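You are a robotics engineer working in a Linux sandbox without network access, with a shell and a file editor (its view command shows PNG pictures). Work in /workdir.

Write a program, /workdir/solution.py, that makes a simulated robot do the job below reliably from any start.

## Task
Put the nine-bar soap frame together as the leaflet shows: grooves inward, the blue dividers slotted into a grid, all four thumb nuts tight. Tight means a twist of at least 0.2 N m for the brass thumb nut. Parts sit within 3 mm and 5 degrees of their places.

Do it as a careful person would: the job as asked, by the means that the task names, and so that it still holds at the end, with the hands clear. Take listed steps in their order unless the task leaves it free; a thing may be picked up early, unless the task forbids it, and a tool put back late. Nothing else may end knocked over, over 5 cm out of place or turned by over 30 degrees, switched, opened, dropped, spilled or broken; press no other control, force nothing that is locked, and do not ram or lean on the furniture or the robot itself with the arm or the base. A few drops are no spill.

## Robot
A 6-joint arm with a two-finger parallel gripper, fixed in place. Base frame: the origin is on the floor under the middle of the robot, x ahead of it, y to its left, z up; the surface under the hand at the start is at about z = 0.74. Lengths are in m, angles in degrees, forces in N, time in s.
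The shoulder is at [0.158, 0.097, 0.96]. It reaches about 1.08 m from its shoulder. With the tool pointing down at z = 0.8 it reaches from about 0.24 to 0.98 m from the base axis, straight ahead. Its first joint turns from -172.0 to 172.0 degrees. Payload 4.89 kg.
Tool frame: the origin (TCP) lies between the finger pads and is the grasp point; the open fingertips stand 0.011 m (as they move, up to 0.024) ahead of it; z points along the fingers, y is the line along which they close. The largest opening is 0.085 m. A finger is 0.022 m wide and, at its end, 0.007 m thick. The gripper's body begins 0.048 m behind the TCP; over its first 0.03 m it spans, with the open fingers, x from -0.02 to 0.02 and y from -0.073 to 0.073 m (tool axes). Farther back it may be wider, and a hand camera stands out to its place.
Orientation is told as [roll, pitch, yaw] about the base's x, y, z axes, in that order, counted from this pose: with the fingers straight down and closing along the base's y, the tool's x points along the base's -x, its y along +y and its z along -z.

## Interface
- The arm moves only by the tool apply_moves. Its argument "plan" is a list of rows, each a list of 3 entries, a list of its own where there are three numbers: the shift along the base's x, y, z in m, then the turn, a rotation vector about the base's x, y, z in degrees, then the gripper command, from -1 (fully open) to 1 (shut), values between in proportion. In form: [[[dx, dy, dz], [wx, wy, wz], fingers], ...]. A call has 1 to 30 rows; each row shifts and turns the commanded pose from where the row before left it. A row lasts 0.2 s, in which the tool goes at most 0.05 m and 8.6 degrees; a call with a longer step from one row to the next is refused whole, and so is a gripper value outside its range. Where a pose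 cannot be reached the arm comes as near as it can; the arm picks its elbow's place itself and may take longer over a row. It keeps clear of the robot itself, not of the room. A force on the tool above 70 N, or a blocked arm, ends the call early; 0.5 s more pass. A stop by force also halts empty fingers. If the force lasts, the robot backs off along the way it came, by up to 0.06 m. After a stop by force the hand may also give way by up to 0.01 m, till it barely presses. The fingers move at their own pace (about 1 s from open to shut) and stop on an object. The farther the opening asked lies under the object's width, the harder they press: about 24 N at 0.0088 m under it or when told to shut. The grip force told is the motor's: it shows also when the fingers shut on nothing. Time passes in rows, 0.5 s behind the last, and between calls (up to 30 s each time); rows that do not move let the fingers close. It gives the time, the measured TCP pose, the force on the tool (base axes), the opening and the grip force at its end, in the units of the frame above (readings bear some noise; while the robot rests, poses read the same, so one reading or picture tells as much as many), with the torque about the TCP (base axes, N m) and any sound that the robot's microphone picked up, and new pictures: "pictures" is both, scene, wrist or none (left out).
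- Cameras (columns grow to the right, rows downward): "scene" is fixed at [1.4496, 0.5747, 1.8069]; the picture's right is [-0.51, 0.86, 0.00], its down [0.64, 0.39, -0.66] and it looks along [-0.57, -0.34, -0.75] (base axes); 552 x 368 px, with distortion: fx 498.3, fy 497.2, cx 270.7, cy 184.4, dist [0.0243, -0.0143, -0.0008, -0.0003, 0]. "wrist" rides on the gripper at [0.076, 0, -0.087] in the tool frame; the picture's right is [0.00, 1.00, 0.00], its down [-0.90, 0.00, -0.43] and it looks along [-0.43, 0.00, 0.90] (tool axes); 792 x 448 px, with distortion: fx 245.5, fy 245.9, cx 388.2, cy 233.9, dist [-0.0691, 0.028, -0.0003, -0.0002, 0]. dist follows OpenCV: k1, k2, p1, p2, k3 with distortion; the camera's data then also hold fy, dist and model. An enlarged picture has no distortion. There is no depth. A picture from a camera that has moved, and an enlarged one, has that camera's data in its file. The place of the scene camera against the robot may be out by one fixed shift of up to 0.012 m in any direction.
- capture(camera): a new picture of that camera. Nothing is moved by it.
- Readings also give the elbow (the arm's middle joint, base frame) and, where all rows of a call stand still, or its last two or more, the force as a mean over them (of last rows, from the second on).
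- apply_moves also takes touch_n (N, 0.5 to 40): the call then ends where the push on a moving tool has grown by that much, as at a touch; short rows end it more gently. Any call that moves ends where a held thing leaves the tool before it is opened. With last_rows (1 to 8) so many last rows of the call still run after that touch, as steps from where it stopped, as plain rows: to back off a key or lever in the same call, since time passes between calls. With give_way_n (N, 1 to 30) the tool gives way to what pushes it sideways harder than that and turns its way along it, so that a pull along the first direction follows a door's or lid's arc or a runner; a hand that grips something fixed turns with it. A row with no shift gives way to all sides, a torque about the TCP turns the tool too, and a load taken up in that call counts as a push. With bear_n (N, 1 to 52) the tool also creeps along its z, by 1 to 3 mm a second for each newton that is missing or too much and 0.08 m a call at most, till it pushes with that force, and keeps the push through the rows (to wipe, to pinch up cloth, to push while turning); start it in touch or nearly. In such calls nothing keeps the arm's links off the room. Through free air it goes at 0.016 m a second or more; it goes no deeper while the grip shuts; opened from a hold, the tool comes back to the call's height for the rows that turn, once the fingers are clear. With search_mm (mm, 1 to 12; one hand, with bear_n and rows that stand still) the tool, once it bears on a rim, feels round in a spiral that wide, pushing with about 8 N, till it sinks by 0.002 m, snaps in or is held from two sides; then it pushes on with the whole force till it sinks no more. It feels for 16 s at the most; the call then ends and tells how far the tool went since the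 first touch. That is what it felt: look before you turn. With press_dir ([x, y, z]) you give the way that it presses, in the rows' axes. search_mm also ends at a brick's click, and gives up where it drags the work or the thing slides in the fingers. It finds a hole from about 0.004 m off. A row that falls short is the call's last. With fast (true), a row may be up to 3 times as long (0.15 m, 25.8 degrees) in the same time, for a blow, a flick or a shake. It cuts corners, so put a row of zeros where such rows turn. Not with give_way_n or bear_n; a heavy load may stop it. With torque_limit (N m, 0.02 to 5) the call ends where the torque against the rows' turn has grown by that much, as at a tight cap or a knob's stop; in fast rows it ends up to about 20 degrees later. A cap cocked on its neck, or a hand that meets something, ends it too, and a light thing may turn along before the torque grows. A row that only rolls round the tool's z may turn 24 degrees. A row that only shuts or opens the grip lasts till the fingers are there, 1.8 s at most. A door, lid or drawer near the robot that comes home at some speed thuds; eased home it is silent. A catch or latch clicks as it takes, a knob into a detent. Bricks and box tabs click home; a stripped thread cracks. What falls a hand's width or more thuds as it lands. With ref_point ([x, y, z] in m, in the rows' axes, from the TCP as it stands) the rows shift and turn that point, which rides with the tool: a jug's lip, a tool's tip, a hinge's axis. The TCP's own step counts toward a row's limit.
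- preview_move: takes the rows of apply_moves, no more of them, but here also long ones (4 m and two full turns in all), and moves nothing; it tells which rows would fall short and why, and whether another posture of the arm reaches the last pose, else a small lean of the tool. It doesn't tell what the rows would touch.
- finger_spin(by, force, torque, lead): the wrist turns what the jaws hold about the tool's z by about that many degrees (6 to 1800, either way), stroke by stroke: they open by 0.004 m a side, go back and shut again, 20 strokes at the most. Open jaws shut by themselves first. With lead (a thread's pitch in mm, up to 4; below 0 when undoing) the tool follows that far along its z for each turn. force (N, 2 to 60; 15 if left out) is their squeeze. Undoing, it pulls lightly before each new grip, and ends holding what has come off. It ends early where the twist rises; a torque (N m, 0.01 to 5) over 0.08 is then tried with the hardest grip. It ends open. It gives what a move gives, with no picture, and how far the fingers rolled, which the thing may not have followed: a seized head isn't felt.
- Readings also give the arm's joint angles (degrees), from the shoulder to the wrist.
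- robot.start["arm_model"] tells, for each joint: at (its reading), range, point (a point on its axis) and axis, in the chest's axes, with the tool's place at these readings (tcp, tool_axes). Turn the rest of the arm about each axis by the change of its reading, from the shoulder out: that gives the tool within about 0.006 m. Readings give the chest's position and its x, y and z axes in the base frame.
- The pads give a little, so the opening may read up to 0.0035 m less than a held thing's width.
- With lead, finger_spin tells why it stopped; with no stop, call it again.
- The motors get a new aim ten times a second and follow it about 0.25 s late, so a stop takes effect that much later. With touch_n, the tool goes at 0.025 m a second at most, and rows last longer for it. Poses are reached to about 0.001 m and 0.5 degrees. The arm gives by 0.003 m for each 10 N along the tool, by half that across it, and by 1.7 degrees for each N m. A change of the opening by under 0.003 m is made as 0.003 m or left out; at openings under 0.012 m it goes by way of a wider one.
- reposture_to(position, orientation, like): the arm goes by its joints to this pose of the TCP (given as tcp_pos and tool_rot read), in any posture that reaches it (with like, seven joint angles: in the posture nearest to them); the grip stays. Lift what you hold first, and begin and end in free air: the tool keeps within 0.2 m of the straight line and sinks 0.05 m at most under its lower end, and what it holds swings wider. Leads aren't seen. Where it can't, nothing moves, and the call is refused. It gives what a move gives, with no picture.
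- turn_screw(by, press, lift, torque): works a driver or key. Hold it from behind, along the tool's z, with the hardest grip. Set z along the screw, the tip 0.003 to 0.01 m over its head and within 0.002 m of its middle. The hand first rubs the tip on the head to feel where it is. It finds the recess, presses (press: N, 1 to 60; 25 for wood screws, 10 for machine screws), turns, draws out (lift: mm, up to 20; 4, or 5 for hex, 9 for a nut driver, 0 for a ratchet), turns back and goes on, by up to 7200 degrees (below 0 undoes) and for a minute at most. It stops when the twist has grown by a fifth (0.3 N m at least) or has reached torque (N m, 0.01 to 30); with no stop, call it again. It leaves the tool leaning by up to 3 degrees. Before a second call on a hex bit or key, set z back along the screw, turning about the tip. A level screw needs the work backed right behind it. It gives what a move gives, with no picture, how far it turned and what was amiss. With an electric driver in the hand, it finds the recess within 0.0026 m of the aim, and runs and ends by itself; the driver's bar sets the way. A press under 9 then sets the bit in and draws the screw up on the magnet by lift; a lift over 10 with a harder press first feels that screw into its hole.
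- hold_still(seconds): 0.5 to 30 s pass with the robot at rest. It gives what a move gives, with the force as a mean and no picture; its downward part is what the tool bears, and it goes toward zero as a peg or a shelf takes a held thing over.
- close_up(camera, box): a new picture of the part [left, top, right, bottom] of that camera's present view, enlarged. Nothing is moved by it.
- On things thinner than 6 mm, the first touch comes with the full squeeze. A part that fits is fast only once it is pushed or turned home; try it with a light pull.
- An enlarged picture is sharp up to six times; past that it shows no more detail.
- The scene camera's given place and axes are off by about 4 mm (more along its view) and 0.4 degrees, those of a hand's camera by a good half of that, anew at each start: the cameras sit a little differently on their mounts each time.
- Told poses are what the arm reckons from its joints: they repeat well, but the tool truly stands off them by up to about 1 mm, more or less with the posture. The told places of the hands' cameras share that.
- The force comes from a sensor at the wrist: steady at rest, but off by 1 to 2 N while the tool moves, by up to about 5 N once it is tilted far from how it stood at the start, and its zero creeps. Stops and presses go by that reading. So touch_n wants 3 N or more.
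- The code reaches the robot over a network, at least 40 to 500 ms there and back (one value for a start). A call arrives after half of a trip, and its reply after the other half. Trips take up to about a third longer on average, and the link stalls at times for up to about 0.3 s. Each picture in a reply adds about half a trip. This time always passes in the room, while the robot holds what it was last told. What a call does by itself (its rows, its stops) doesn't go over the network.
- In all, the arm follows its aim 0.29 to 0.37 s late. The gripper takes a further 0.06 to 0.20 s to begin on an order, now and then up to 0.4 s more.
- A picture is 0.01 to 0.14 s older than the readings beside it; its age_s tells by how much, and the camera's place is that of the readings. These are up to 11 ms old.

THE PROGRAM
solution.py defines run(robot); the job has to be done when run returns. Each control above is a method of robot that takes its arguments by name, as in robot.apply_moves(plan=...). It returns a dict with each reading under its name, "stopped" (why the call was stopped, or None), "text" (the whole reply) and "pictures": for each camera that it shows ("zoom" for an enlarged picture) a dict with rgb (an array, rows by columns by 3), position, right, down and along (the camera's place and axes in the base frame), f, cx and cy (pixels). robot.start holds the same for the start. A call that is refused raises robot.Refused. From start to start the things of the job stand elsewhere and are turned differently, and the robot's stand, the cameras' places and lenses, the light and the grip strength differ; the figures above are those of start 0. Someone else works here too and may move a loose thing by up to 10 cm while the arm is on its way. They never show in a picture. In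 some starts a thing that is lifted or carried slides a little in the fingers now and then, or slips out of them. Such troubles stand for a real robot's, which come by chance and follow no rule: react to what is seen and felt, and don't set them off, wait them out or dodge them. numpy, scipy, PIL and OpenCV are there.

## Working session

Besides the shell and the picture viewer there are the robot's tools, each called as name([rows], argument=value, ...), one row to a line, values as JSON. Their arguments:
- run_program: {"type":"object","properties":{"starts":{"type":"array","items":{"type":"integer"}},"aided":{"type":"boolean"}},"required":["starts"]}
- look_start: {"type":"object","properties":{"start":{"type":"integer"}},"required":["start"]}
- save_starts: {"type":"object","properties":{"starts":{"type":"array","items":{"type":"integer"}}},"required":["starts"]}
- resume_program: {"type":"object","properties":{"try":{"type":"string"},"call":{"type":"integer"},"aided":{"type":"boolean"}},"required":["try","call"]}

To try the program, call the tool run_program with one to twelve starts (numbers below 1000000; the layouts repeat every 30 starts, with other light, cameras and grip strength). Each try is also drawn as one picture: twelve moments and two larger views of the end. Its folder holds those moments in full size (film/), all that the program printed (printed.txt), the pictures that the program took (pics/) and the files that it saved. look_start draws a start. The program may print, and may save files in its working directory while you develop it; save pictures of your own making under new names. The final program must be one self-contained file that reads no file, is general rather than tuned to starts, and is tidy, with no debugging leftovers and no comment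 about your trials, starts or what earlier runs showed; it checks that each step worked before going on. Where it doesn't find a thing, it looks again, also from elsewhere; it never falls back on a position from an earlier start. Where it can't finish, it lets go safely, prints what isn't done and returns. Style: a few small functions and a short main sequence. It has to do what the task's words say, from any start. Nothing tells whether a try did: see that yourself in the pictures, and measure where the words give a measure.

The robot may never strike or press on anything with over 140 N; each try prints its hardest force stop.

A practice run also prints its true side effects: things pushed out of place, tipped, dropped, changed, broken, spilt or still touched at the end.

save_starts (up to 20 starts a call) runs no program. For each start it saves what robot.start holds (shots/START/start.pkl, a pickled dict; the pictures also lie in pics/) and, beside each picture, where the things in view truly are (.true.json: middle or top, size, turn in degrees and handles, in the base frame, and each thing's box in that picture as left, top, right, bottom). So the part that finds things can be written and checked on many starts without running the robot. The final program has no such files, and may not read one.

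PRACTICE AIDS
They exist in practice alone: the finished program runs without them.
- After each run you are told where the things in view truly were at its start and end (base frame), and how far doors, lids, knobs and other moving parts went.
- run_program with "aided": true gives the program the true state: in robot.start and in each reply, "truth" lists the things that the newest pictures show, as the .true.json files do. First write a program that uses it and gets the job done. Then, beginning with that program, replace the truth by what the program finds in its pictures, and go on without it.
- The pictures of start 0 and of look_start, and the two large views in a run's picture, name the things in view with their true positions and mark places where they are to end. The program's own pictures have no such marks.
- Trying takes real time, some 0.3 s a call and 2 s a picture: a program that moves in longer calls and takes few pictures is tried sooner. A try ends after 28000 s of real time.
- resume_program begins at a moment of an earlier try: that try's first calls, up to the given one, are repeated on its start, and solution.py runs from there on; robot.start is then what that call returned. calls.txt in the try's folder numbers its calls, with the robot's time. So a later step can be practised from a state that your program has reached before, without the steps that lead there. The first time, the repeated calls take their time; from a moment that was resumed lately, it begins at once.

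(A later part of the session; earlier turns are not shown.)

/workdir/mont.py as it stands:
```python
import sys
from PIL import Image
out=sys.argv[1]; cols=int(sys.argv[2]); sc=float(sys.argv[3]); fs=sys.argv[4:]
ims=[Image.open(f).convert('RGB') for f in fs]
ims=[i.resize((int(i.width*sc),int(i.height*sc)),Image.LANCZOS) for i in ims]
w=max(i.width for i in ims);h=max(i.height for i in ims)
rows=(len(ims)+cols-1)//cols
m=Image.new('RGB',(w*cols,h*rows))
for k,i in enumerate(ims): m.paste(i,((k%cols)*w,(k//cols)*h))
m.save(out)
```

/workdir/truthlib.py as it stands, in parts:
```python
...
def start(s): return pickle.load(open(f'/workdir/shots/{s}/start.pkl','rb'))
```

```bash
cd /workdir; tail -n +2 runs/005_start0/printed.txt | cut -c1-260 | head -70; ls runs/005_start0/pics/*.png
```

```text
go [ 0.46 -0.2   1.1 ] -> [0.46, -0.2003, 1.1003] [-0.1, 0.1, 0.0] [-44.0, -8.6, 0.0, 104.1, 95.6, 90.1, -44.0] None 1.5
go [0.68 0.07 1.1 ] -> [0.6794, 0.0696, 1.1] [-0.1, 0.0, 0.0] [-6.0, 16.1, 0.0, 77.8, 93.9, 90.1, -5.9] None 4.3
  pic taken (448, 792, 3) 245.5 [0.603  0.0704 1.1862] ['stopped', 'text', 'taken', 'truth', 'pictures']
time_s: 4.3
tcp_pos: [0.6794, 0.0696, 1.1]
tool_rot: [-0.1, 0.0, 0.0]
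ft_force: [0.4, -0.2, -0.1]
wrist_torque: [0.03, 0.04, 0.02]
grip_width: 0.0853
gripper_force: 0.0
joint angles: [-6.0, 16.1, 0.0, 77.8, 93.9, 90.1, -5.9]
elbow: [0.1778, -0.005, 1.3681]
joints allow a turn about the tool's z of: [180.0, -170.0]
chest position: [-0.0001, 0.0001, 0.9601]
chest axes: [[1.0, 0.0001, 0.0], [-0.0001, 1.0, 0.0], [0.0, 0.0, 1.0]]
[0.6795, 0.0699, 1.1] [0.0, -0.1, 0.0]
[0.6795, 0.0699, 1.1] [0.0, -0.1, 0.0]
[0.6795, 0.0699, 1.1] [0.0, -0.1, 0.0]
[0.6795, 0.0699, 1.1] [0.0, -0.1, 0.0]
[0.6795, 0.0699, 1.1] [0.0, -0.1, 0.0]
go [0.68 0.07 0.95] -> [0.6802, 0.0699, 0.9493] [0.0, 0.1, 0.5] [-6.0, 21.3, 0.0, 93.5, 114.7, 90.0, -6.4] None 11.0
  pic taken (448, 792, 3) 245.5 [0.6042 0.0702 1.0361] ['stopped', 'text', 'taken', 'truth', 'pictures']
  pic 1.90 times; it has an f, cx and cy of its own (447, 792, 3) 466.4 [0.6042 0.0702 1.0363] ['stopped', 'text', '1.90 times; it has an f, cx and cy of its own', 'truth', 'pictures']
  pic 5.74 times; it has an f, cx and cy of its own (447, 792, 3) 1409.5 [0.6042 0.0702 1.0363] ['stopped', 'text', '5.74 times; it has an f, cx and cy of its own', 'truth', 'pictures']
  pic 0.96 times; it has an f, cx and cy of its own (447, 792, 3) 235.7 [0.6042 0.0702 1.0363] ['stopped', 'text', '0.96 times; it has an f, cx and cy of its own', 'truth', 'pictures']
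go [0.74 0.07 0.93] -> [0.7407, 0.0699, 0.9313] [0.3, -0.2, 89.9] [-5.5, 29.9, 0.0, 83.3, 112.9, 89.8, -95.4] None 15.4
  pic taken (448, 792, 3) 245.5 [ 0.7401 -0.0053  1.0173] ['stopped', 'text', 'taken', 'truth', 'pictures']
  pic 1.27 times; it has an f, cx and cy of its own (447, 792, 3) 312.1 [ 0.74   -0.0053  1.0173] ['stopped', 'text', '1.27 times; it has an f, cx and cy of its own', 'truth', 'pictures']
go [0.74 0.07 0.93] -> [0.7394, 0.0697, 0.9294] [-0.1, 0.0, -0.1] [-5.4, 29.7, 0.0, 84.0, 113.7, 90.1, -5.4] None 19.2
  pic taken (448, 792, 3) 245.5 [0.6631 0.0708 1.0159] ['stopped', 'text', 'taken', 'truth', 'pictures']
go [0.66 0.07 0.93] -> [0.6601, 0.0695, 0.9312] [0.2, 0.1, -90.1] [-6.2, 19.8, 0.0, 98.8, 118.7, 89.9, 83.9] None 22.8
  pic taken (448, 792, 3) 245.5 [0.6594 0.1461 1.0176] ['stopped', 'text', 'taken', 'truth', 'pictures']
  pic 1.27 times; it has an f, cx and cy of its own (447, 792, 3) 312.1 [0.6594 0.1461 1.0176] ['stopped', 'text', '1.27 times; it has an f, cx and cy of its own', 'truth', 'pictures']
go [0.9  0.13 0.88] -> [0.8996, 0.1299, 0.8788] [-0.1, -0.2, 0.2] [-0.3, 56.3, 0.0, 44.8, 101.3, 90.1, -0.4] None 26.6
  pic taken (448, 792, 3) 245.5 [0.823  0.1307 0.9651] ['stopped', 'text', 'taken', 'truth', 'pictures']
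  pic 1.27 times; it has an f, cx and cy of its own (447, 792, 3) 312.1 [0.823  0.1307 0.9651] ['stopped', 'text', '1.27 times; it has an f, cx and cy of its own', 'truth', 'pictures']
go [0.46  0.085 0.9  ] -> [0.4604, 0.0856, 0.9003] [-0.2, 0.0, 0.1] [-6.9, -2.9, 0.0, 131.0, 128.1, 90.2, -7.0] None 30.4
  pic taken (448, 792, 3) 245.5 [0.3844 0.0866 0.9869] ['stopped', 'text', 'taken', 'truth', 'pictures']
  pic 1.52 times; it has an f, cx and cy of its own (447, 792, 3) 372.3 [0.3846 0.0866 0.9869] ['stopped', 'text', '1.52 times; it has an f, cx and cy of its own', 'truth', 'pictures']
go [ 0.42 -0.05  0.87] -> [0.4199, -0.0502, 0.8699] [-0.2, 0.1, 0.1] [-29.4, -6.2, 0.0, 139.8, 133.7, 90.2, -29.5] None 32.7
  pic taken (448, 792, 3) 245.5 [ 0.3439 -0.0492  0.9566] ['stopped', 'text', 'taken', 'truth', 'pictures']
  pic 1.44 times; it has an f, cx and cy of its own (447, 792, 3) 352.3 [ 0.344  -0.0492  0.9566] ['stopped', 'text', '1.44 times; it has an f, cx and cy of its own', 'truth', 'pictures']
every row is in reach
{'stopped': None, 'text': 'would fall short: row 1 (row 1: joint 3 at its end (1 is at the shoulder); short by 0.09 m and 0.0 degrees; no clear posture reaches the last pose from here)', 'would fall short': 'row 1 (row 1: joint 3 at its end (1 is at the should
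every row is in reach
go [0.6  0.05 0.9 ] -> [0.6003, 0.0502, 0.8999] [0.1, 0.3, -0.5] [-9.0, 14.8, 0.0, 110.9, 125.4, 89.9, -8.5] None 35.9
-0.5 0.0645 0.0 37.2
0 0.0425 0.0 38.5
0.25 0.032 0.1 39.7
0.5 0.0213 0.0 41.0
  pic taken (448, 792, 3) 245.5 [0.5247 0.0513 0.9868] ['stopped', 'text', 'taken', 'truth', 'pictures']
0.75 0.01 0.0 42.6
0.9 0.0045 0.1 43.8
1 0.0 19.5 44.9
  pic taken (448, 792, 3) 245.5 [0.5247 0.0513 0.9868] ['stopped', 'text', 'taken', 'truth', 'pictures']
-1 0.0853 0.1 47.3
runs/005_start0/pics/000_scene.png
runs/005_start0/pics/000_wrist.png
runs/005_start0/pics/003_wrist.png
runs/005_start0/pics/012_wrist.png
runs/005_start0/pics/013_zoom.png
runs/005_start0/pics/014_zoom.png
runs/005_start0/pics/015_zoom.png
runs/005_start0/pics/017_wrist.png
runs/005_start0/pics/018_zoom.png
runs/005_start0/pics/021_wrist.png
runs/005_start0/pics/023_wrist.png
runs/005_start0/pics/024_zoom.png
runs/005_start0/pics/027_wrist.png
runs/005_start0/pics/028_zoom.png
runs/005_start0/pics/030_wrist.png
runs/005_start0/pics/031_zoom.png
runs/005_start0/pics/034_wrist.png
runs/005_start0/pics/035_zoom.png
runs/005_start0/pics/045_wrist.png
runs/005_start0/pics/050_wrist.png
```

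```bash
cd /workdir; P=runs/005_start0/pics; python3 mont.py pics/m.png 2 1 $P/003_wrist.png $P/012_wrist.png $P/013_zoom.png $P/014_zoom.png $P/028_zoom.png $P/031_zoom.png $P/035_zoom.png $P/045_wrist.png
```

```text
(no output)
```

View /workdir/pics/m.png

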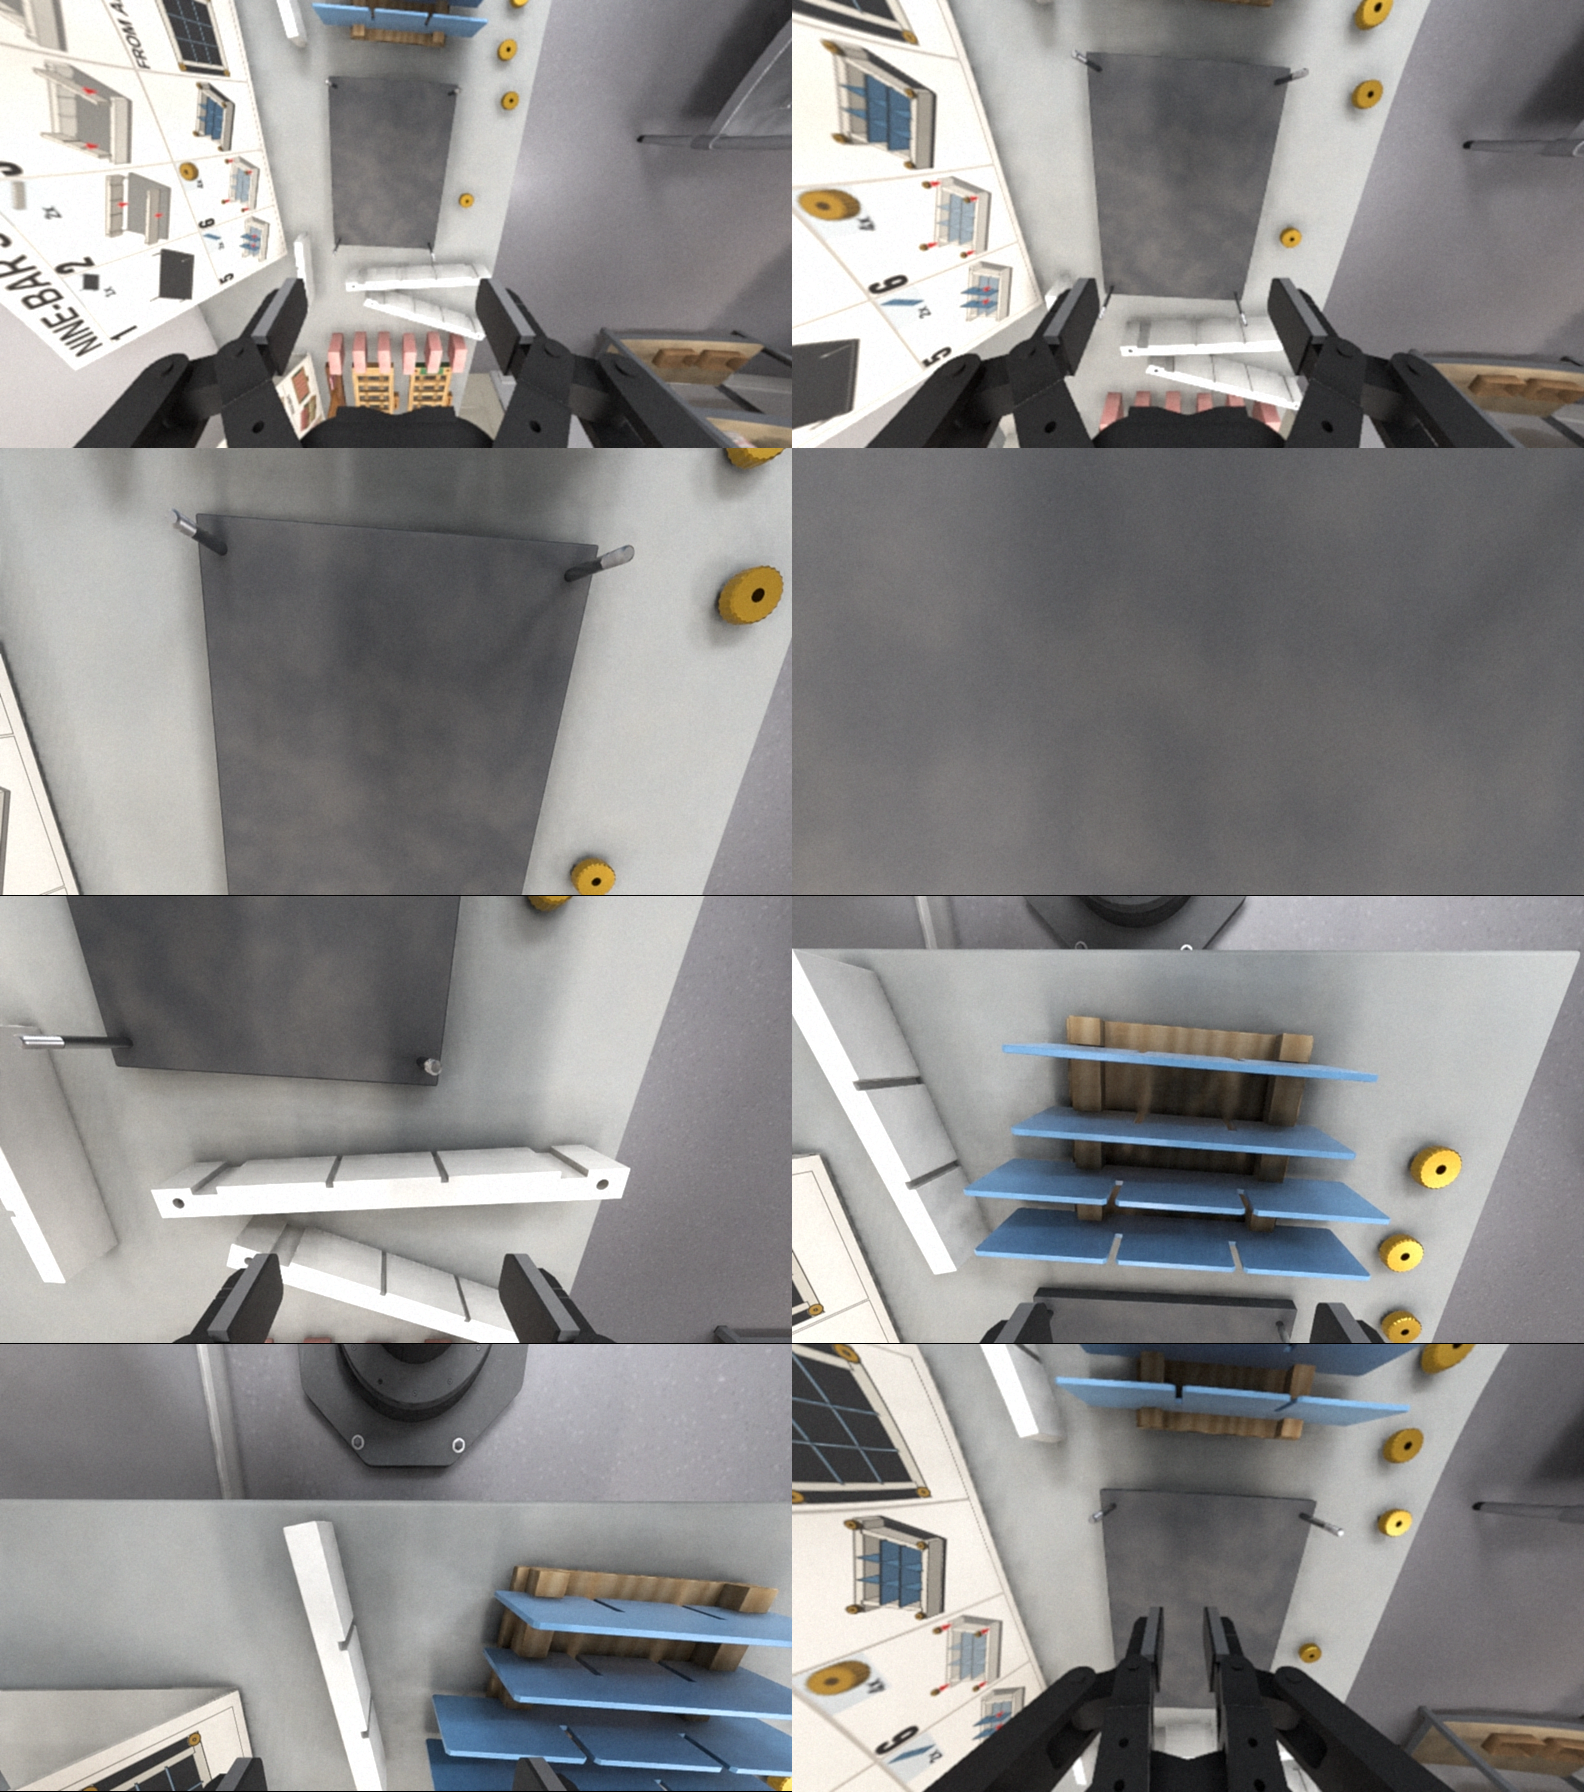

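```bash
cd /workdir; cat > solution.py <<'E'
import numpy as np, pickle
from scipy.spatial.transform import Rotation as Rot
R0=np.diag([-1.,1,-1])
def down(yaw): return Rot.from_euler('z',yaw,degrees=True).as_matrix()@R0
class A:
    def __init__(s,robot): s.r=robot; s.last=robot.start; s.g=-1
    def pose(s): return np.array(s.last['tcp_pos']),Rot.from_euler('xyz',s.last['tool_rot'],degrees=True).as_matrix()@R0
    def go(s,p,R,z=1,**k):
        p0,Ra=s.pose(); d=np.array(p)-p0; w=Rot.from_matrix(R@Ra.T).as_rotvec(degrees=True)
        n=int(max(np.linalg.norm(d)/.04,np.linalg.norm(w)/8,1))+1
        s.last=s.r.apply_moves(plan=[[list(d/n),list(w/n),s.g]]*n+[[[0,0,0],[0,0,0],s.g]]*z,**k)
        s.pr('go %s'%np.round(p,4))
    def pr(s,t): print(t,s.last['tcp_pos'],s.last['tool_rot'],s.last['ft_force'],s.last['time_s'])
    def st(s,d,w,n=1,z=0,**k):
        s.last=s.r.apply_moves(plan=[[list(np.array(d)/1000/n),list(np.array(w)/n),s.g]]*n+[[[0,0,0],[0,0,0],s.g]]*z,**k); s.pr('st %s %s n%d z%d %s'%(d,w,n,z,k))
def run(robot):
    a=A(robot); Z=[0,0,0]
    a.go([.46,-.2,1.1],down(0))
    a.go([.68,.07,1.1],down(0))
    a.go([.68,.07,.9],down(0))
    a.st(Z,Z); a.st(Z,Z,z=10); 
    a.last=robot.hold_still(seconds=3); a.pr('hold')
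    for i in range(6): a.st([.3,0,0],Z)
    for i in range(4): a.st([-.5,0,0],Z)
    for i in range(4): a.st([0,1,0],Z)
    for i in range(3): a.st([0,-1,0],Z,z=5)
    for i in range(6): a.st(Z,[0,0,.2])
    for i in range(4): a.st(Z,[0,0,-.5])
    for i in range(3): a.st(Z,[0,0,1])
    a.st([0,0,-30],Z,n=20,z=3)
    a.st([0,0,30],Z,n=20,z=3)
    a.st([0,0,-30],Z,n=2,z=3)
    a.st([0,0,30],Z,n=2,z=3)
    a.st([0,0,-30],Z,n=10,touch_n=5)
    a.st([0,0,30],Z,n=10,touch_n=5)
    for i in range(4): a.st([0,0,-3],Z,n=2,touch_n=5)
E
```

```text
(no output)
```

run_program(starts=[0])

```text
start 0: the program ran to its end; ended at 70 s after 46 calls; force stops 0; side effects: none; picture: runs/006_start0/film.png
truly, at the start (base frame, m): frame base middle [0.694, 0.068, 0.779], turned 177.0 degrees; long wall middle [0.903, 0.129, 0.765], turned 93.0 degrees; end wall middle [0.893, -0.103, 0.765], turned 176.0 degrees; long divider strip middle [0.485, 0.083, 0.78], turned -94.0 degrees; short divider strip middle [0.418, 0.088, 0.78], turned -94.0 degrees; long wall middle [1.004, 0.155, 0.765], turned 68.0 degrees; end wall middle [0.422, -0.074, 0.765], turned 11.0 degrees; long divider strip middle [0.451, 0.086, 0.78], turned -94.0 degrees; short divider strip middle [0.384, 0.091, 0.78], turned -94.0 degrees; brass thumb nut middle [0.743, 0.214, 0.748], turned -160.0 degrees; brass thumb nut middle [0.446, 0.251, 0.748], turned 159.0 degrees; brass thumb nut middle [0.576, 0.263, 0.748], turned 24.0 degrees; brass thumb nut middle [0.509, 0.245, 0.748], turned 71.0 degrees; leaflet middle [0.652, -0.242, 0.873], turned -179.0 degrees; divider holder middle [0.434, 0.087, 0.752], turned 176.0 degrees
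truly, at the end (base frame, m): frame base middle [0.694, 0.068, 0.779], turned 177.0 degrees; long wall middle [0.903, 0.129, 0.765], turned 93.0 degrees; end wall middle [0.893, -0.103, 0.765], turned 176.0 degrees; long divider strip middle [0.485, 0.083, 0.78], turned -94.0 degrees; short divider strip middle [0.418, 0.088, 0.78], turned -94.0 degrees; long wall middle [1.004, 0.155, 0.765], turned 68.0 degrees; end wall middle [0.422, -0.074, 0.765], turned 11.0 degrees; long divider strip middle [0.451, 0.086, 0.78], turned -94.0 degrees; short divider strip middle [0.384, 0.091, 0.78], turned -94.0 degrees; brass thumb nut middle [0.743, 0.214, 0.748], turned -160.0 degrees; brass thumb nut middle [0.446, 0.251, 0.748], turned 159.0 degrees; brass thumb nut middle [0.576, 0.263, 0.748], turned 24.0 degrees; brass thumb nut middle [0.509, 0.245, 0.748], turned 71.0 degrees; divider holder middle [0.434, 0.087, 0.752], turned 176.0 degrees; leaflet middle [0.652, -0.242, 0.873], turned -179.0 degrees
 -1, 0] [0, 0, 0] n1 z5 {} [0.68, 0.0717, 0.9006] [0.3, -0.2, 0.0] [-0.1, 0.2, 0.4] 31.0
st [0, -1, 0] [0, 0, 0] n1 z5 {} [0.6796, 0.0705, 0.9006] [0.3, -0.2, 0.0] [-0.2, 0.5, 0.2] 33.0
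st [0, 0, 0] [0, 0, 0.2] n1 z0 {} [0.6796, 0.0705, 0.9006] [0.3, -0.2, 0.0] [0.0, 0.6, 0.4] 33.9
st [0, 0, 0] [0, 0, 0.2] n1 z0 {} [0.6796, 0.0705, 0.9006] [0.3, -0.2, 0.5] [0.2, 0.7, 0.3] 34.9
st [0, 0, 0] [0, 0, 0.2] n1 z0 {} [0.6796, 0.0705, 0.9006] [0.3, -0.2, 0.5] [0.1, 0.7, 0.4] 35.8
st [0, 0, 0] [0, 0, 0.2] n1 z0 {} [0.6796, 0.0705, 0.9006] [0.3, -0.2, 0.5] [-0.1, 0.8, -0.1] 36.8
st [0, 0, 0] [0, 0, 0.2] n1 z0 {} [0.6797, 0.0705, 0.9007] [0.3, -0.2, 1.0] [0.2, 0.8, 0.2] 37.7
st [0, 0, 0] [0, 0, 0.2] n1 z0 {} [0.6797, 0.0705, 0.9007] [0.3, -0.2, 1.0] [0.2, 0.8, 0.0] 38.6
st [0, 0, 0] [0, 0, -0.5] n1 z0 {} [0.6797, 0.0705, 0.9007] [0.3, -0.2, 1.0] [0.2, 0.8, -0.2] 39.6
st [0, 0, 0] [0, 0, -0.5] n1 z0 {} [0.6797, 0.0705, 0.9007] [0.3, -0.2, 0.3] [-0.2, 0.8, 0.1] 40.5
st [0, 0, 0] [0, 0, -0.5] n1 z0 {} [0.6797, 0.0705, 0.9007] [0.3, -0.2, -0.2] [0.0, 0.5, 0.3] 41.5
st [0, 0, 0] [0, 0, -0.5] n1 z0 {} [0.6797, 0.0705, 0.9008] [0.3, -0.2, -0.7] [0.2, 0.4, -0.3] 42.4
st [0, 0, 0] [0, 0, 1] n1 z0 {} [0.6797, 0.0705, 0.9008] [0.3, -0.2, 0.0] [0.4, 0.9, -0.5] 43.4
st [0, 0, 0] [0, 0, 1] n1 z0 {} [0.6797, 0.0704, 0.9008] [0.3, -0.2, 1.0] [0.6, 0.7, -0.4] 44.3
st [0, 0, 0] [0, 0, 1] n1 z0 {} [0.6792, 0.0711, 0.9007] [0.3, -0.2, 2.2] [0.0, -0.2, -0.5] 45.2
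st [0, 0, -30] [0, 0, 0] n20 z3 {} [0.6801, 0.0708, 0.8701] [0.3, -0.2, 2.2] [-0.1, 0.1, 0.5] 50.6
st [0, 0, 30] [0, 0, 0] n20 z3 {} [0.6801, 0.0709, 0.9] [0.3, -0.2, 2.2] [-0.3, 0.8, -0.2] 55.9
st [0, 0, -30] [0, 0, 0] n2 z3 {} [0.6799, 0.0705, 0.87] [0.3, -0.2, 2.2] [-0.2, 0.5, 0.7] 57.7
st [0, 0, 30] [0, 0, 0] n2 z3 {} [0.6796, 0.0705, 0.9008] [0.3, -0.2, 2.2] [-0.1, 0.6, -0.5] 59.4
st [0, 0, -30] [0, 0, 0] n10 z0 {'touch_n': 5} [0.6796, 0.0707, 0.8703] [0.3, -0.2, 2.2] [-0.6, -0.2, 0.2] 62.2
st [0, 0, 30] [0, 0, 0] n10 z0 {'touch_n': 5} [0.6798, 0.0707, 0.9009] [0.3, -0.2, 2.2] [-0.1, 0.4, -0.9] 64.9
st [0, 0, -3] [0, 0, 0] n2 z0 {'touch_n': 5} [0.68, 0.0708, 0.8974] [0.3, -0.2, 2.2] [0.2, 0.3, 0.0] 66.0
st [0, 0, -3] [0, 0, 0] n2 z0 {'touch_n': 5} [0.6797, 0.0707, 0.8942] [0.3, -0.2, 2.2] [0.3, 0.4, 0.2] 67.2
st [0, 0, -3] [0, 0, 0] n2 z0 {'touch_n': 5} [0.6799, 0.0708, 0.8911] [0.3, -0.2, 2.2] [-0.9, 0.6, 0.4] 68.4
st [0, 0, -3] [0, 0, 0] n2 z0 {'touch_n': 5} [0.6799, 0.0707, 0.8883] [0.3, -0.2, 2.2] [-0.7, 0.8, 0.4] 69.5
```

```bash
cd /workdir; cat runs/006_start0/printed.txt | head -24
```

```text
go [ 0.46 -0.2   1.1 ] [0.4597, -0.1999, 1.1] [-0.1, 0.1, 0.0] [0.1, 0.4, -0.1] 1.5
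go [0.68 0.07 1.1 ] [0.6806, 0.0698, 1.0996] [-0.1, 0.0, 0.0] [0.4, -0.2, 0.0] 4.3
go [0.68 0.07 0.9 ] [0.68, 0.0693, 0.9003] [0.3, -0.2, 0.0] [-0.2, 0.3, 0.2] 6.2
st [0, 0, 0] [0, 0, 0] n1 z0 {} [0.6799, 0.0693, 0.9003] [0.3, -0.2, 0.0] [-0.4, 0.4, 0.2] 7.2
st [0, 0, 0] [0, 0, 0] n1 z10 {} [0.6799, 0.0693, 0.9003] [0.3, -0.2, 0.0] [-0.2, 0.4, 0.4] 10.1
hold [0.6799, 0.0693, 0.9003] [0.3, -0.2, 0.0] [-0.2, 0.5, 0.3] 13.7
st [0.3, 0, 0] [0, 0, 0] n1 z0 {} [0.6799, 0.0693, 0.9003] [0.3, -0.2, 0.0] [-0.4, 0.4, -0.1] 14.7
st [0.3, 0, 0] [0, 0, 0] n1 z0 {} [0.6808, 0.0699, 0.9004] [0.3, -0.1, 0.0] [-0.1, 0.1, -0.1] 15.6
st [0.3, 0, 0] [0, 0, 0] n1 z0 {} [0.6809, 0.0699, 0.9004] [0.3, -0.2, 0.0] [0.0, 0.1, -0.1] 16.6
st [0.3, 0, 0] [0, 0, 0] n1 z0 {} [0.6809, 0.0699, 0.9004] [0.3, -0.2, 0.0] [-0.2, 0.3, -0.3] 17.5
st [0.3, 0, 0] [0, 0, 0] n1 z0 {} [0.6809, 0.0699, 0.9004] [0.3, -0.2, 0.0] [0.0, 0.5, -0.1] 18.4
st [0.3, 0, 0] [0, 0, 0] n1 z0 {} [0.6816, 0.0704, 0.9003] [0.3, -0.1, 0.0] [0.1, 0.0, 0.3] 19.4
st [-0.5, 0, 0] [0, 0, 0] n1 z0 {} [0.6809, 0.0697, 0.9005] [0.3, -0.2, 0.0] [-0.2, 0.0, 0.6] 20.3
st [-0.5, 0, 0] [0, 0, 0] n1 z0 {} [0.6809, 0.0697, 0.9004] [0.3, -0.2, 0.0] [-0.1, 0.1, 0.4] 21.4
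st [-0.5, 0, 0] [0, 0, 0] n1 z0 {} [0.68, 0.0692, 0.9007] [0.3, -0.2, 0.0] [0.1, 0.4, 0.0] 22.4
st [-0.5, 0, 0] [0, 0, 0] n1 z0 {} [0.68, 0.0692, 0.9006] [0.3, -0.2, 0.0] [0.2, 0.4, 0.1] 23.3
st [0, 1, 0] [0, 0, 0] n1 z0 {} [0.6795, 0.0704, 0.9006] [0.3, -0.2, 0.0] [-0.1, 0.7, 0.4] 24.3
st [0, 1, 0] [0, 0, 0] n1 z0 {} [0.6799, 0.0717, 0.9004] [0.3, -0.1, 0.0] [-0.5, -0.2, 0.2] 25.2
st [0, 1, 0] [0, 0, 0] n1 z0 {} [0.6794, 0.0725, 0.9005] [0.3, -0.2, 0.0] [0.3, 0.3, 0.3] 26.2
st [0, 1, 0] [0, 0, 0] n1 z0 {} [0.6796, 0.0739, 0.9005] [0.3, -0.1, 0.0] [-0.3, -0.1, 0.2] 27.1
st [0, -1, 0] [0, 0, 0] n1 z5 {} [0.6793, 0.0723, 0.9006] [0.3, -0.2, 0.0] [0.2, -0.2, -0.2] 29.1
st [0, -1, 0] [0, 0, 0] n1 z5 {} [0.68, 0.0717, 0.9006] [0.3, -0.2, 0.0] [-0.1, 0.2, 0.4] 31.0
st [0, -1, 0] [0, 0, 0] n1 z5 {} [0.6796, 0.0705, 0.9006] [0.3, -0.2, 0.0] [-0.2, 0.5, 0.2] 33.0
st [0, 0, 0] [0, 0, 0.2] n1 z0 {} [0.6796, 0.0705, 0.9006] [0.3, -0.2, 0.0] [0.0, 0.6, 0.4] 33.9
```

```bash
cd /workdir
cat > solution.py <<'E'
import numpy as np, pickle
from scipy.spatial.transform import Rotation as Rot
R0=np.diag([-1.,1,-1])
def down(yaw): return Rot.from_euler('z',yaw,degrees=True).as_matrix()@R0
class A:
    def __init__(s,robot): s.r=robot; s.last=robot.start; s.g=-1; s.cam=robot.start['pictures']['wrist']
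    def pose(s): return np.array(s.last['tcp_pos']),Rot.from_euler('xyz',s.last['tool_rot'],degrees=True).as_matrix()@R0
    def go(s,p,R,z=2,**k):
        p0,Ra=s.pose(); d=np.array(p)-p0; w=Rot.from_matrix(R@Ra.T).as_rotvec(degrees=True)
        n=int(max(np.linalg.norm(d)/.04,np.linalg.norm(w)/8,1))+1
        s.last=s.r.apply_moves(plan=[[list(d/n),list(w/n),s.g]]*n+[[[0,0,0],[0,0,0],s.g]]*z,**k)
    def zoom(s,P,half,name):
        p,R=s.pose(); q=R.T@(np.array(P)-p)-[.076,0,-.087]
        x,y,z=q[1],q@[-.903,0,-.429],q@[-.429,0,.903]
        r2=(x*x+y*y)/z/z; k=1+s.cam['dist'][0]*r2+s.cam['dist'][1]*r2*r2
        u,v=s.cam['cx']+s.cam['f']*x/z*k,s.cam['cy']+s.cam['f']*y/z*k; h=half*245/z
        box=[int(max(u-h,0)),int(max(v-h*.566,0)),int(min(u+h,792)),int(min(v+h*.566,448))]
        r=s.r.close_up(camera='wrist',box=box); print(name,box,r['text'])
def at(c,yaw,x,y,z):
    a=np.radians(yaw); return np.array([c[0]+x*np.cos(a)-y*np.sin(a),c[1]+x*np.sin(a)+y*np.cos(a),z])
def run(robot):
    a=A(robot); Z=[0,0,0]
    a.go([.46,-.2,1.1],down(0))
    a.go([.68,.07,1.1],down(0))
    W=([.903,.129],93)
    for x in (-.125,0,.125):
        P=at(*W,x,0,.79); a.go(P+[.04,0,.06],down(0)); a.zoom(P,.03 if x else .06,'wall')
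    a.go([.9,.13,.9],down(0)); a.zoom([.903,.129,.79],.17,'wallall')
    B=([.694,.068],177)
    a.go([.75,.07,.92],down(0)); a.zoom([.694,.068,.75],.3,'base')
    for i,j in((-1,-1),(-1,1),(1,1),(1,-1)):
        P=at(*B,i*.135,j*.088,.80); a.go(P+[.07,0,.06],down(0)); a.zoom(P,.04,'stud')
    P=at(*B,-.135,-.088,.785); a.go(P+[-.06,0,.06],down(0)); a.zoom(P,.07,'studside')
    a.go([.74,.26,.9],down(0))
    P=np.array([.743,.214,.748]); a.go(P+[.06,0,.09],down(0)); a.zoom(P,.03,'nut')
    a.go(P+[-.13,0.04,.07],down(0)); a.zoom(P,.04,'nutside')
    a.go([.6,.2,.9],down(0))
    P=np.array([.485,.083,.812]); a.go(P+[.07,0,.06],down(0)); a.zoom(P,.06,'div');  a.zoom(P,.13,'div')
    a.go(P+[.14,0,.04],down(0)); a.zoom(P-[0,0,.02],.13,'divside'); a.zoom(P+[0,.036,-.01],.04,'divslot')
    P=np.array([.384,.091,.79]); a.go([.5,.09,.9],down(0)); a.go(P+[-.03,0,.07],down(0)); a.zoom(P,.1,'short')
    a.go([.42,0,.9],down(0))
    P=np.array([.422,-.074,.79]); a.go(P+[0,.07,.07],down(90)); a.zoom(P,.1,'end');  a.zoom(P+[.026,0,0],.03,'end')
E
```

```text
(no output)
```

run_program(starts=[0])

```text
start 0: the program ran to its end; ended at 52 s after 41 calls; force stops 0; side effects: none; picture: runs/007_start0/film.png
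truly, at the start (base frame, m): frame base middle [0.694, 0.068, 0.779], turned 177.0 degrees; long wall middle [0.903, 0.129, 0.765], turned 93.0 degrees; end wall middle [0.893, -0.103, 0.765], turned 176.0 degrees; long divider strip middle [0.485, 0.083, 0.78], turned -94.0 degrees; short divider strip middle [0.418, 0.088, 0.78], turned -94.0 degrees; long wall middle [1.004, 0.155, 0.765], turned 68.0 degrees; end wall middle [0.422, -0.074, 0.765], turned 11.0 degrees; long divider strip middle [0.451, 0.086, 0.78], turned -94.0 degrees; short divider strip middle [0.384, 0.091, 0.78], turned -94.0 degrees; brass thumb nut middle [0.743, 0.214, 0.748], turned -160.0 degrees; brass thumb nut middle [0.446, 0.251, 0.748], turned 159.0 degrees; brass thumb nut middle [0.576, 0.263, 0.748], turned 24.0 degrees; brass thumb nut middle [0.509, 0.245, 0.748], turned 71.0 degrees; leaflet middle [0.652, -0.242, 0.873], turned -179.0 degrees; divider holder middle [0.434, 0.087, 0.752], turned 176.0 degrees
truly, at the end (base frame, m): frame base middle [0.694, 0.068, 0.779], turned 177.0 degrees; long wall middle [0.903, 0.129, 0.765], turned 93.0 degrees; end wall middle [0.893, -0.103, 0.765], turned 176.0 degrees; long divider strip middle [0.485, 0.083, 0.78], turned -94.0 degrees; short divider strip middle [0.418, 0.088, 0.78], turned -94.0 degrees; long wall middle [1.004, 0.155, 0.765], turned 68.0 degrees; end wall middle [0.422, -0.074, 0.765], turned 11.0 degrees; long divider strip middle [0.451, 0.086, 0.78], turned -94.0 degrees; short divider strip middle [0.384, 0.091, 0.78], turned -94.0 degrees; brass thumb nut middle [0.743, 0.214, 0.748], turned -160.0 degrees; brass thumb nut middle [0.446, 0.251, 0.748], turned 159.0 degrees; brass thumb nut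 middle [0.576, 0.263, 0.748], turned 24.0 degrees; brass thumb nut middle [0.509, 0.245, 0.748], turned 71.0 degrees; divider holder middle [0.434, 0.087, 0.752], turned 176.0 degrees; leaflet middle [0.652, -0.242, 0.873], turned -179.0 degrees
wall [339, 156, 438, 212] 7.91 times; it has an f, cx and cy of its own
wall [288, 126, 486, 238] 3.91 times; it has an f, cx and cy of its own
wall [339, 156, 438, 212] 7.91 times; it has an f, cx and cy of its own
wallall [191, 107, 583, 330] 1.93 times; it has an f, cx and cy of its own
base [80, 0, 690, 312] 1.25 times; it has an f, cx and cy of its own
stud [316, 90, 461, 171] 5.31 times; it has an f, cx and cy of its own
stud [315, 90, 459, 172] 5.24 times; it has an f, cx and cy of its own
stud [315, 87, 460, 170] 5.17 times; it has an f, cx and cy of its own
stud [315, 90, 460, 172] 5.24 times; it has an f, cx and cy of its own
studside [297, 259, 477, 360] 4.29 times; it has an f, cx and cy of its own
nut [344, 119, 432, 169] 8.69 times; it has an f, cx and cy of its own
nutside [303, 333, 388, 381] 8.77 times; it has an f, cx and cy of its own
div [280, 69, 497, 191] 3.50 times; it has an f, cx and cy of its own
div [154, 0, 623, 263] 1.62 times; it has an f, cx and cy of its own
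divside [83, 0, 690, 134] 1.26 times; it has an f, cx and cy of its own
divslot [373, 0, 577, 4] 3.73 times; it has an f, cx and cy of its own
short [257, 197, 518, 345] 2.95 times; it has an f, cx and cy of its own
end [219, 33, 556, 224] 2.24 times; it has an f, cx and cy of its own
end [294, 100, 395, 158] 7.34 times; it has an f, cx and cy of its own
```

```bash
cd /workdir; P=runs/007_start0/pics; ls $P/*zoom.png | tr '\n' ' '; python3 mont.py pics/m.png 3 0.75 $P/*zoom.png
```

```text
runs/007_start0/pics/005_zoom.png runs/007_start0/pics/007_zoom.png runs/007_start0/pics/009_zoom.png runs/007_start0/pics/012_zoom.png runs/007_start0/pics/014_zoom.png runs/007_start0/pics/016_zoom.png runs/007_start0/pics/019_zoom.png runs/007_start0/pics/022_zoom.png runs/007_start0/pics/024_zoom.png runs/007_start0/pics/026_zoom.png runs/007_start0/pics/030_zoom.png runs/007_start0/pics/032_zoom.png runs/007_start0/pics/036_zoom.png runs/007_start0/pics/037_zoom.png runs/007_start0/pics/039_zoom.png runs/007_start0/pics/040_zoom.png runs/007_start0/pics/044_zoom.png runs/007_start0/pics/048_zoom.png runs/007_start0/pics/049_zoom.png 
```

View /workdir/pics/m.png

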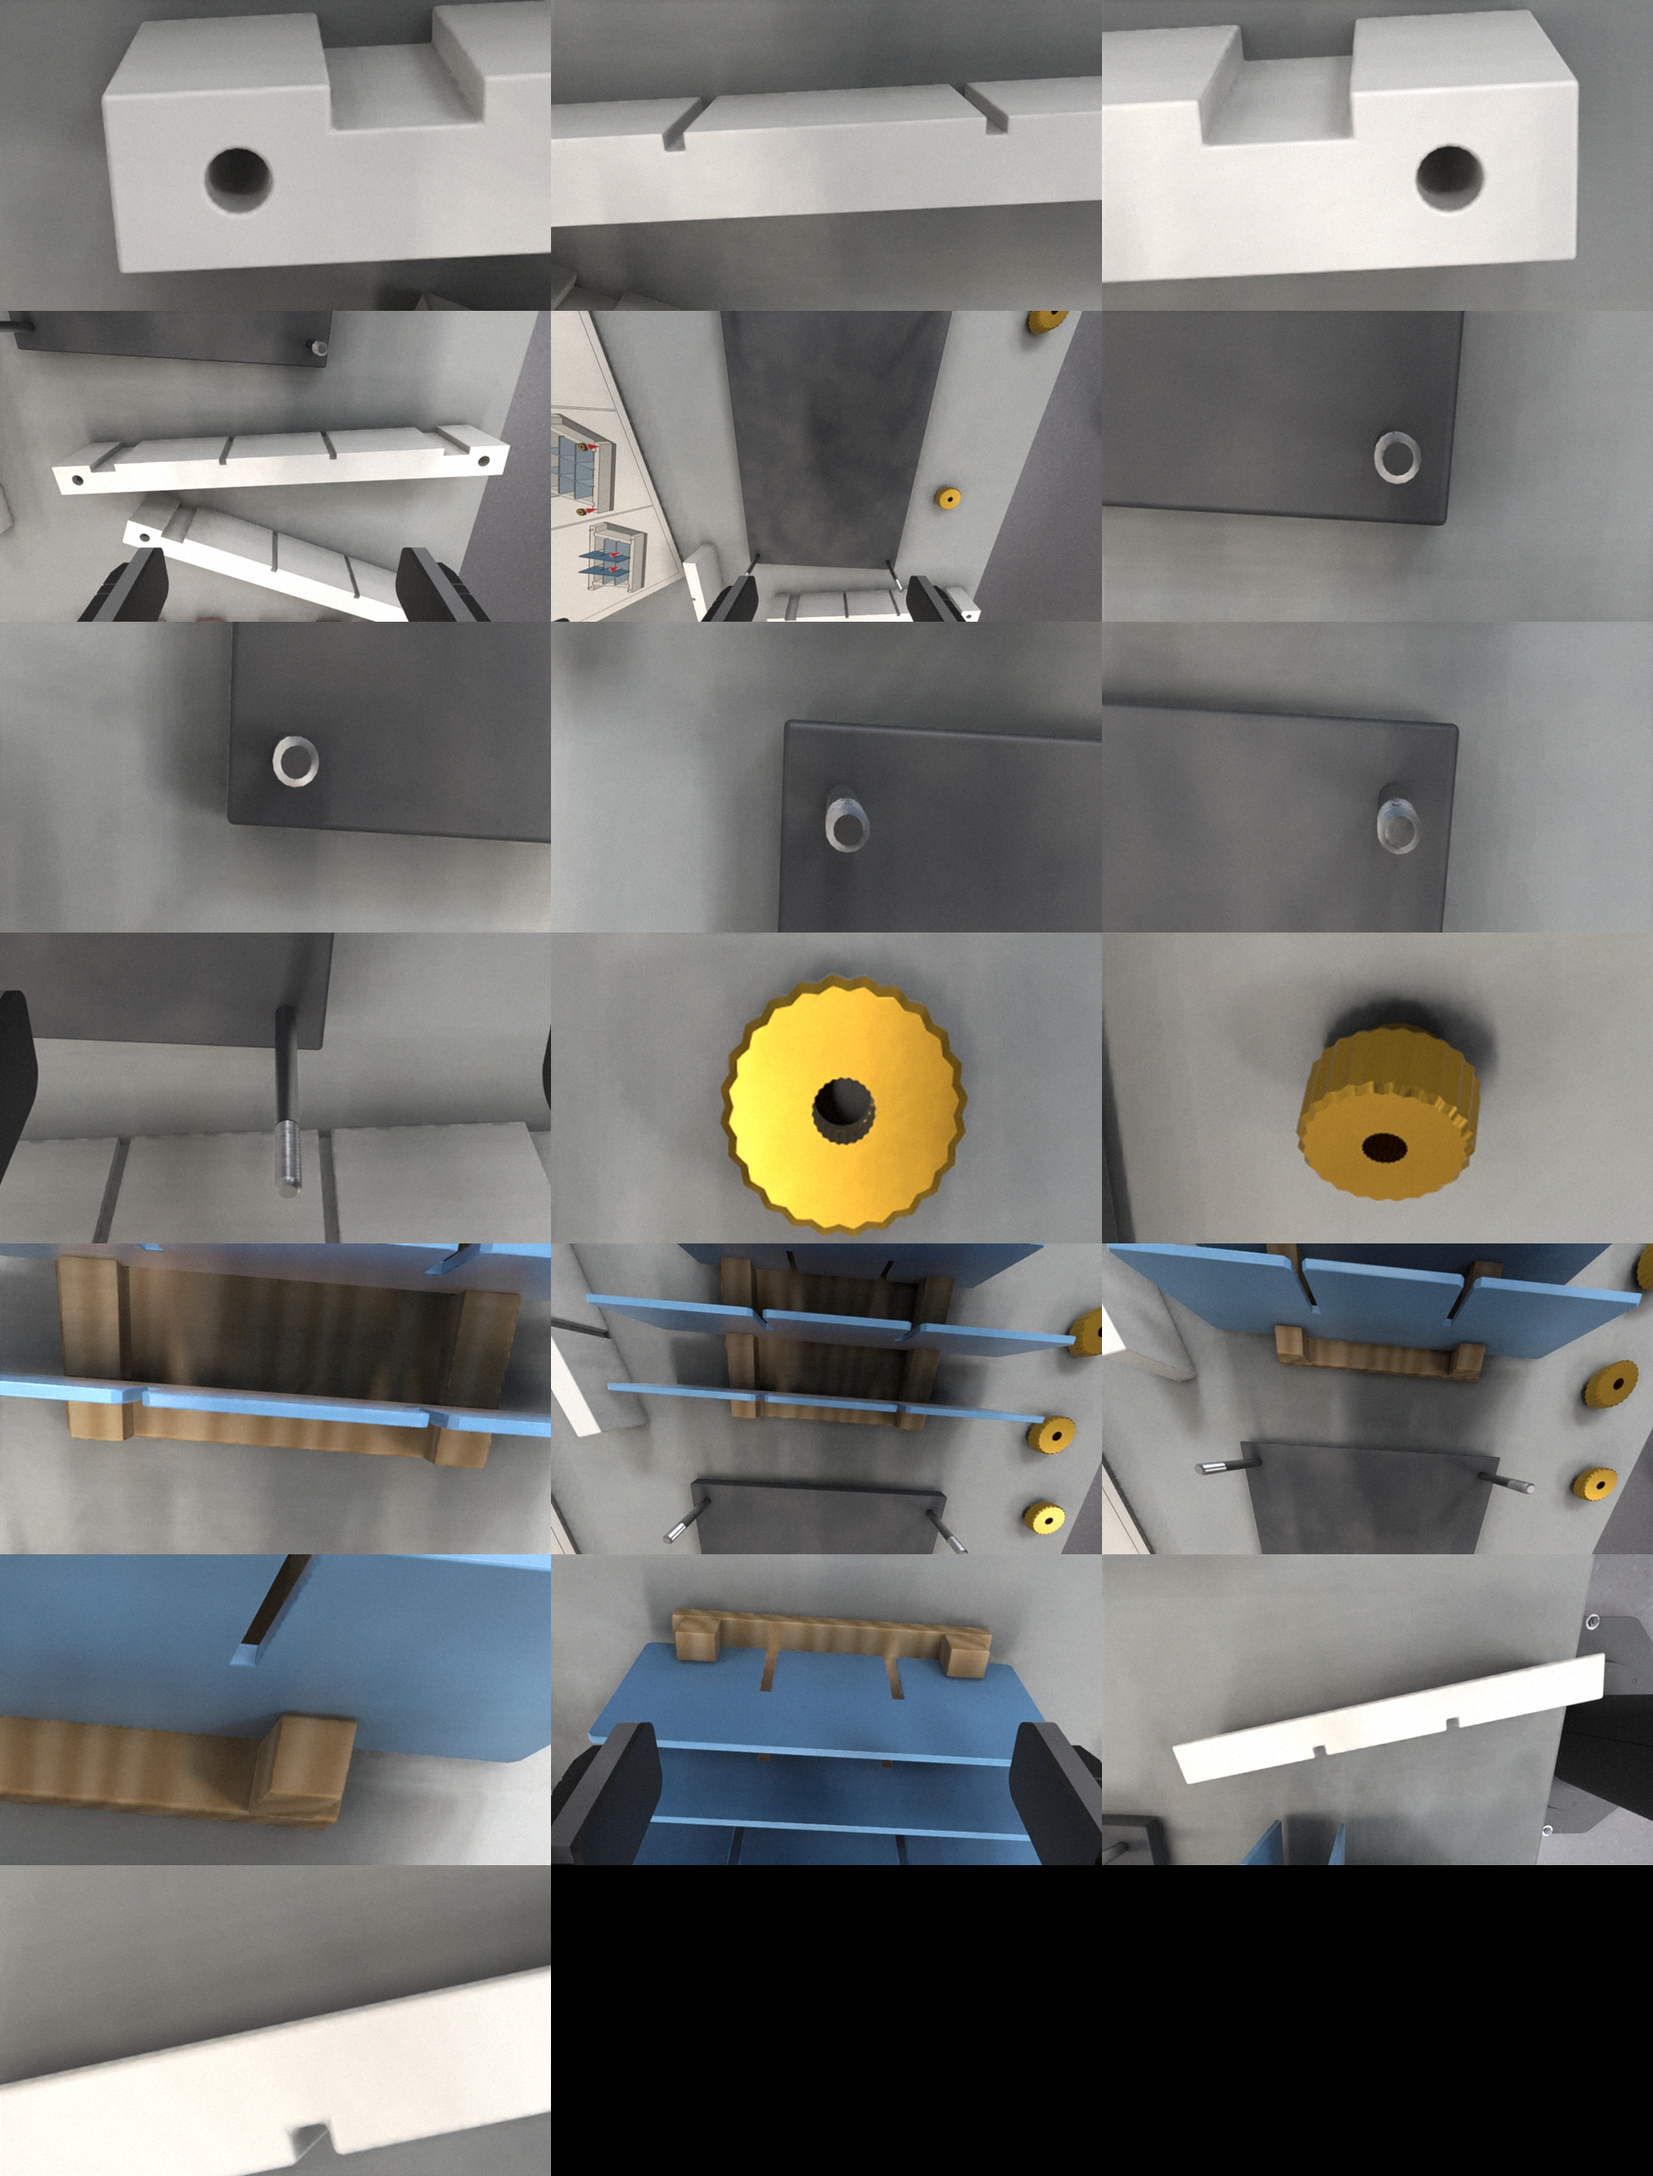

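```bash
cd /workdir; cat > dev/pic.py <<'E'
import json,numpy as np,cv2
def load(path):
    d=json.load(open(path.replace('.png','.json')))
    d={k:(np.array(v,float) if isinstance(v,list) else v) for k,v in d.items()}
    d['rgb']=cv2.imread(path)[:,:,::-1].copy(); return d
def proj(c,P):
    q=np.asarray(P)-c['position']; z=q@c['along']; x=q@c['right']/z; y=q@c['down']/z
    if 'dist' in c:
        k1,k2,p1,p2,k3=c['dist']; r2=x*x+y*y; k=1+r2*(k1+r2*(k2+r2*k3))
        x,y=x*k+2*p1*x*y+p2*(r2+2*x*x), y*k+p1*(r2+2*y*y)+2*p2*x*y
    return np.stack([c['cx']+c['f']*x,c['cy']+c.get('fy',c['f'])*y],-1)
def rect(c,O,U,V,xr,yr,ppm,grid=5):
    xs=np.arange(xr[0],xr[1],1/ppm); ys=np.arange(yr[0],yr[1],1/ppm)
    P=np.array(O)+xs[None,:,None]*np.array(U)/1000+ys[:,None,None]*np.array(V)/1000
    uv=proj(c,P).astype(np.float32)
    im=cv2.remap(c['rgb'],uv[...,0],uv[...,1],cv2.INTER_CUBIC)
    if grid:
        for x in range(int(np.ceil(xr[0]/grid))*grid,int(xr[1]),grid):
            u=int(round((x-xr[0])*ppm)); cv2.line(im,(u,0),(u,8),(255,0,0),1); cv2.putText(im,str(x),(u-8,20),0,.35,(255,0,0),1)
        for y in range(int(np.ceil(yr[0]/grid))*grid,int(yr[1]),grid):
            u=int(round((y-yr[0])*ppm)); cv2.line(im,(0,u),(8,u),(255,0,0),1); cv2.putText(im,str(y),(10,u+4),0,.35,(255,0,0),1)
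    return im
def ax(yaw):
    a=np.radians(yaw); return np.array([np.cos(a),np.sin(a),0]),np.array([-np.sin(a),np.cos(a),0])
def save(p,im): cv2.imwrite(p,im[:,:,::-1])
E
cat > dev/t1.py <<'E'
from pic import *
P='/workdir/runs/007_start0/pics/%03d_zoom.png'
U,V=ax(93); O=[.903,.129,.79]
a=rect(load(P%5),O,U,V,(-150,-100),(-14,14),16); b=rect(load(P%9),O,U,V,(100,150),(-14,14),16)
c=rect(load(P%7),O,U,V,(-50,50),(-14,14),16)
U,V=ax(11); d=rect(load(P%48),[.422,-.074,.79],U,V,(-100,100),(-14,14),8,10)
U,V=ax(11); e=rect(load(P%49),[.422,-.074,.79],U,V,(0,50),(-14,14),16)
f=rect(load(P%30),[.743,.214,.756],[1,0,0],[0,1,0],(-25,25),(-14,14),16)
save('/workdir/pics/m.png',np.vstack([np.hstack([a,b]),c,d,np.hstack([e,f])]))
E
cd dev; python3 t1.py
```

```text
(no output)
```

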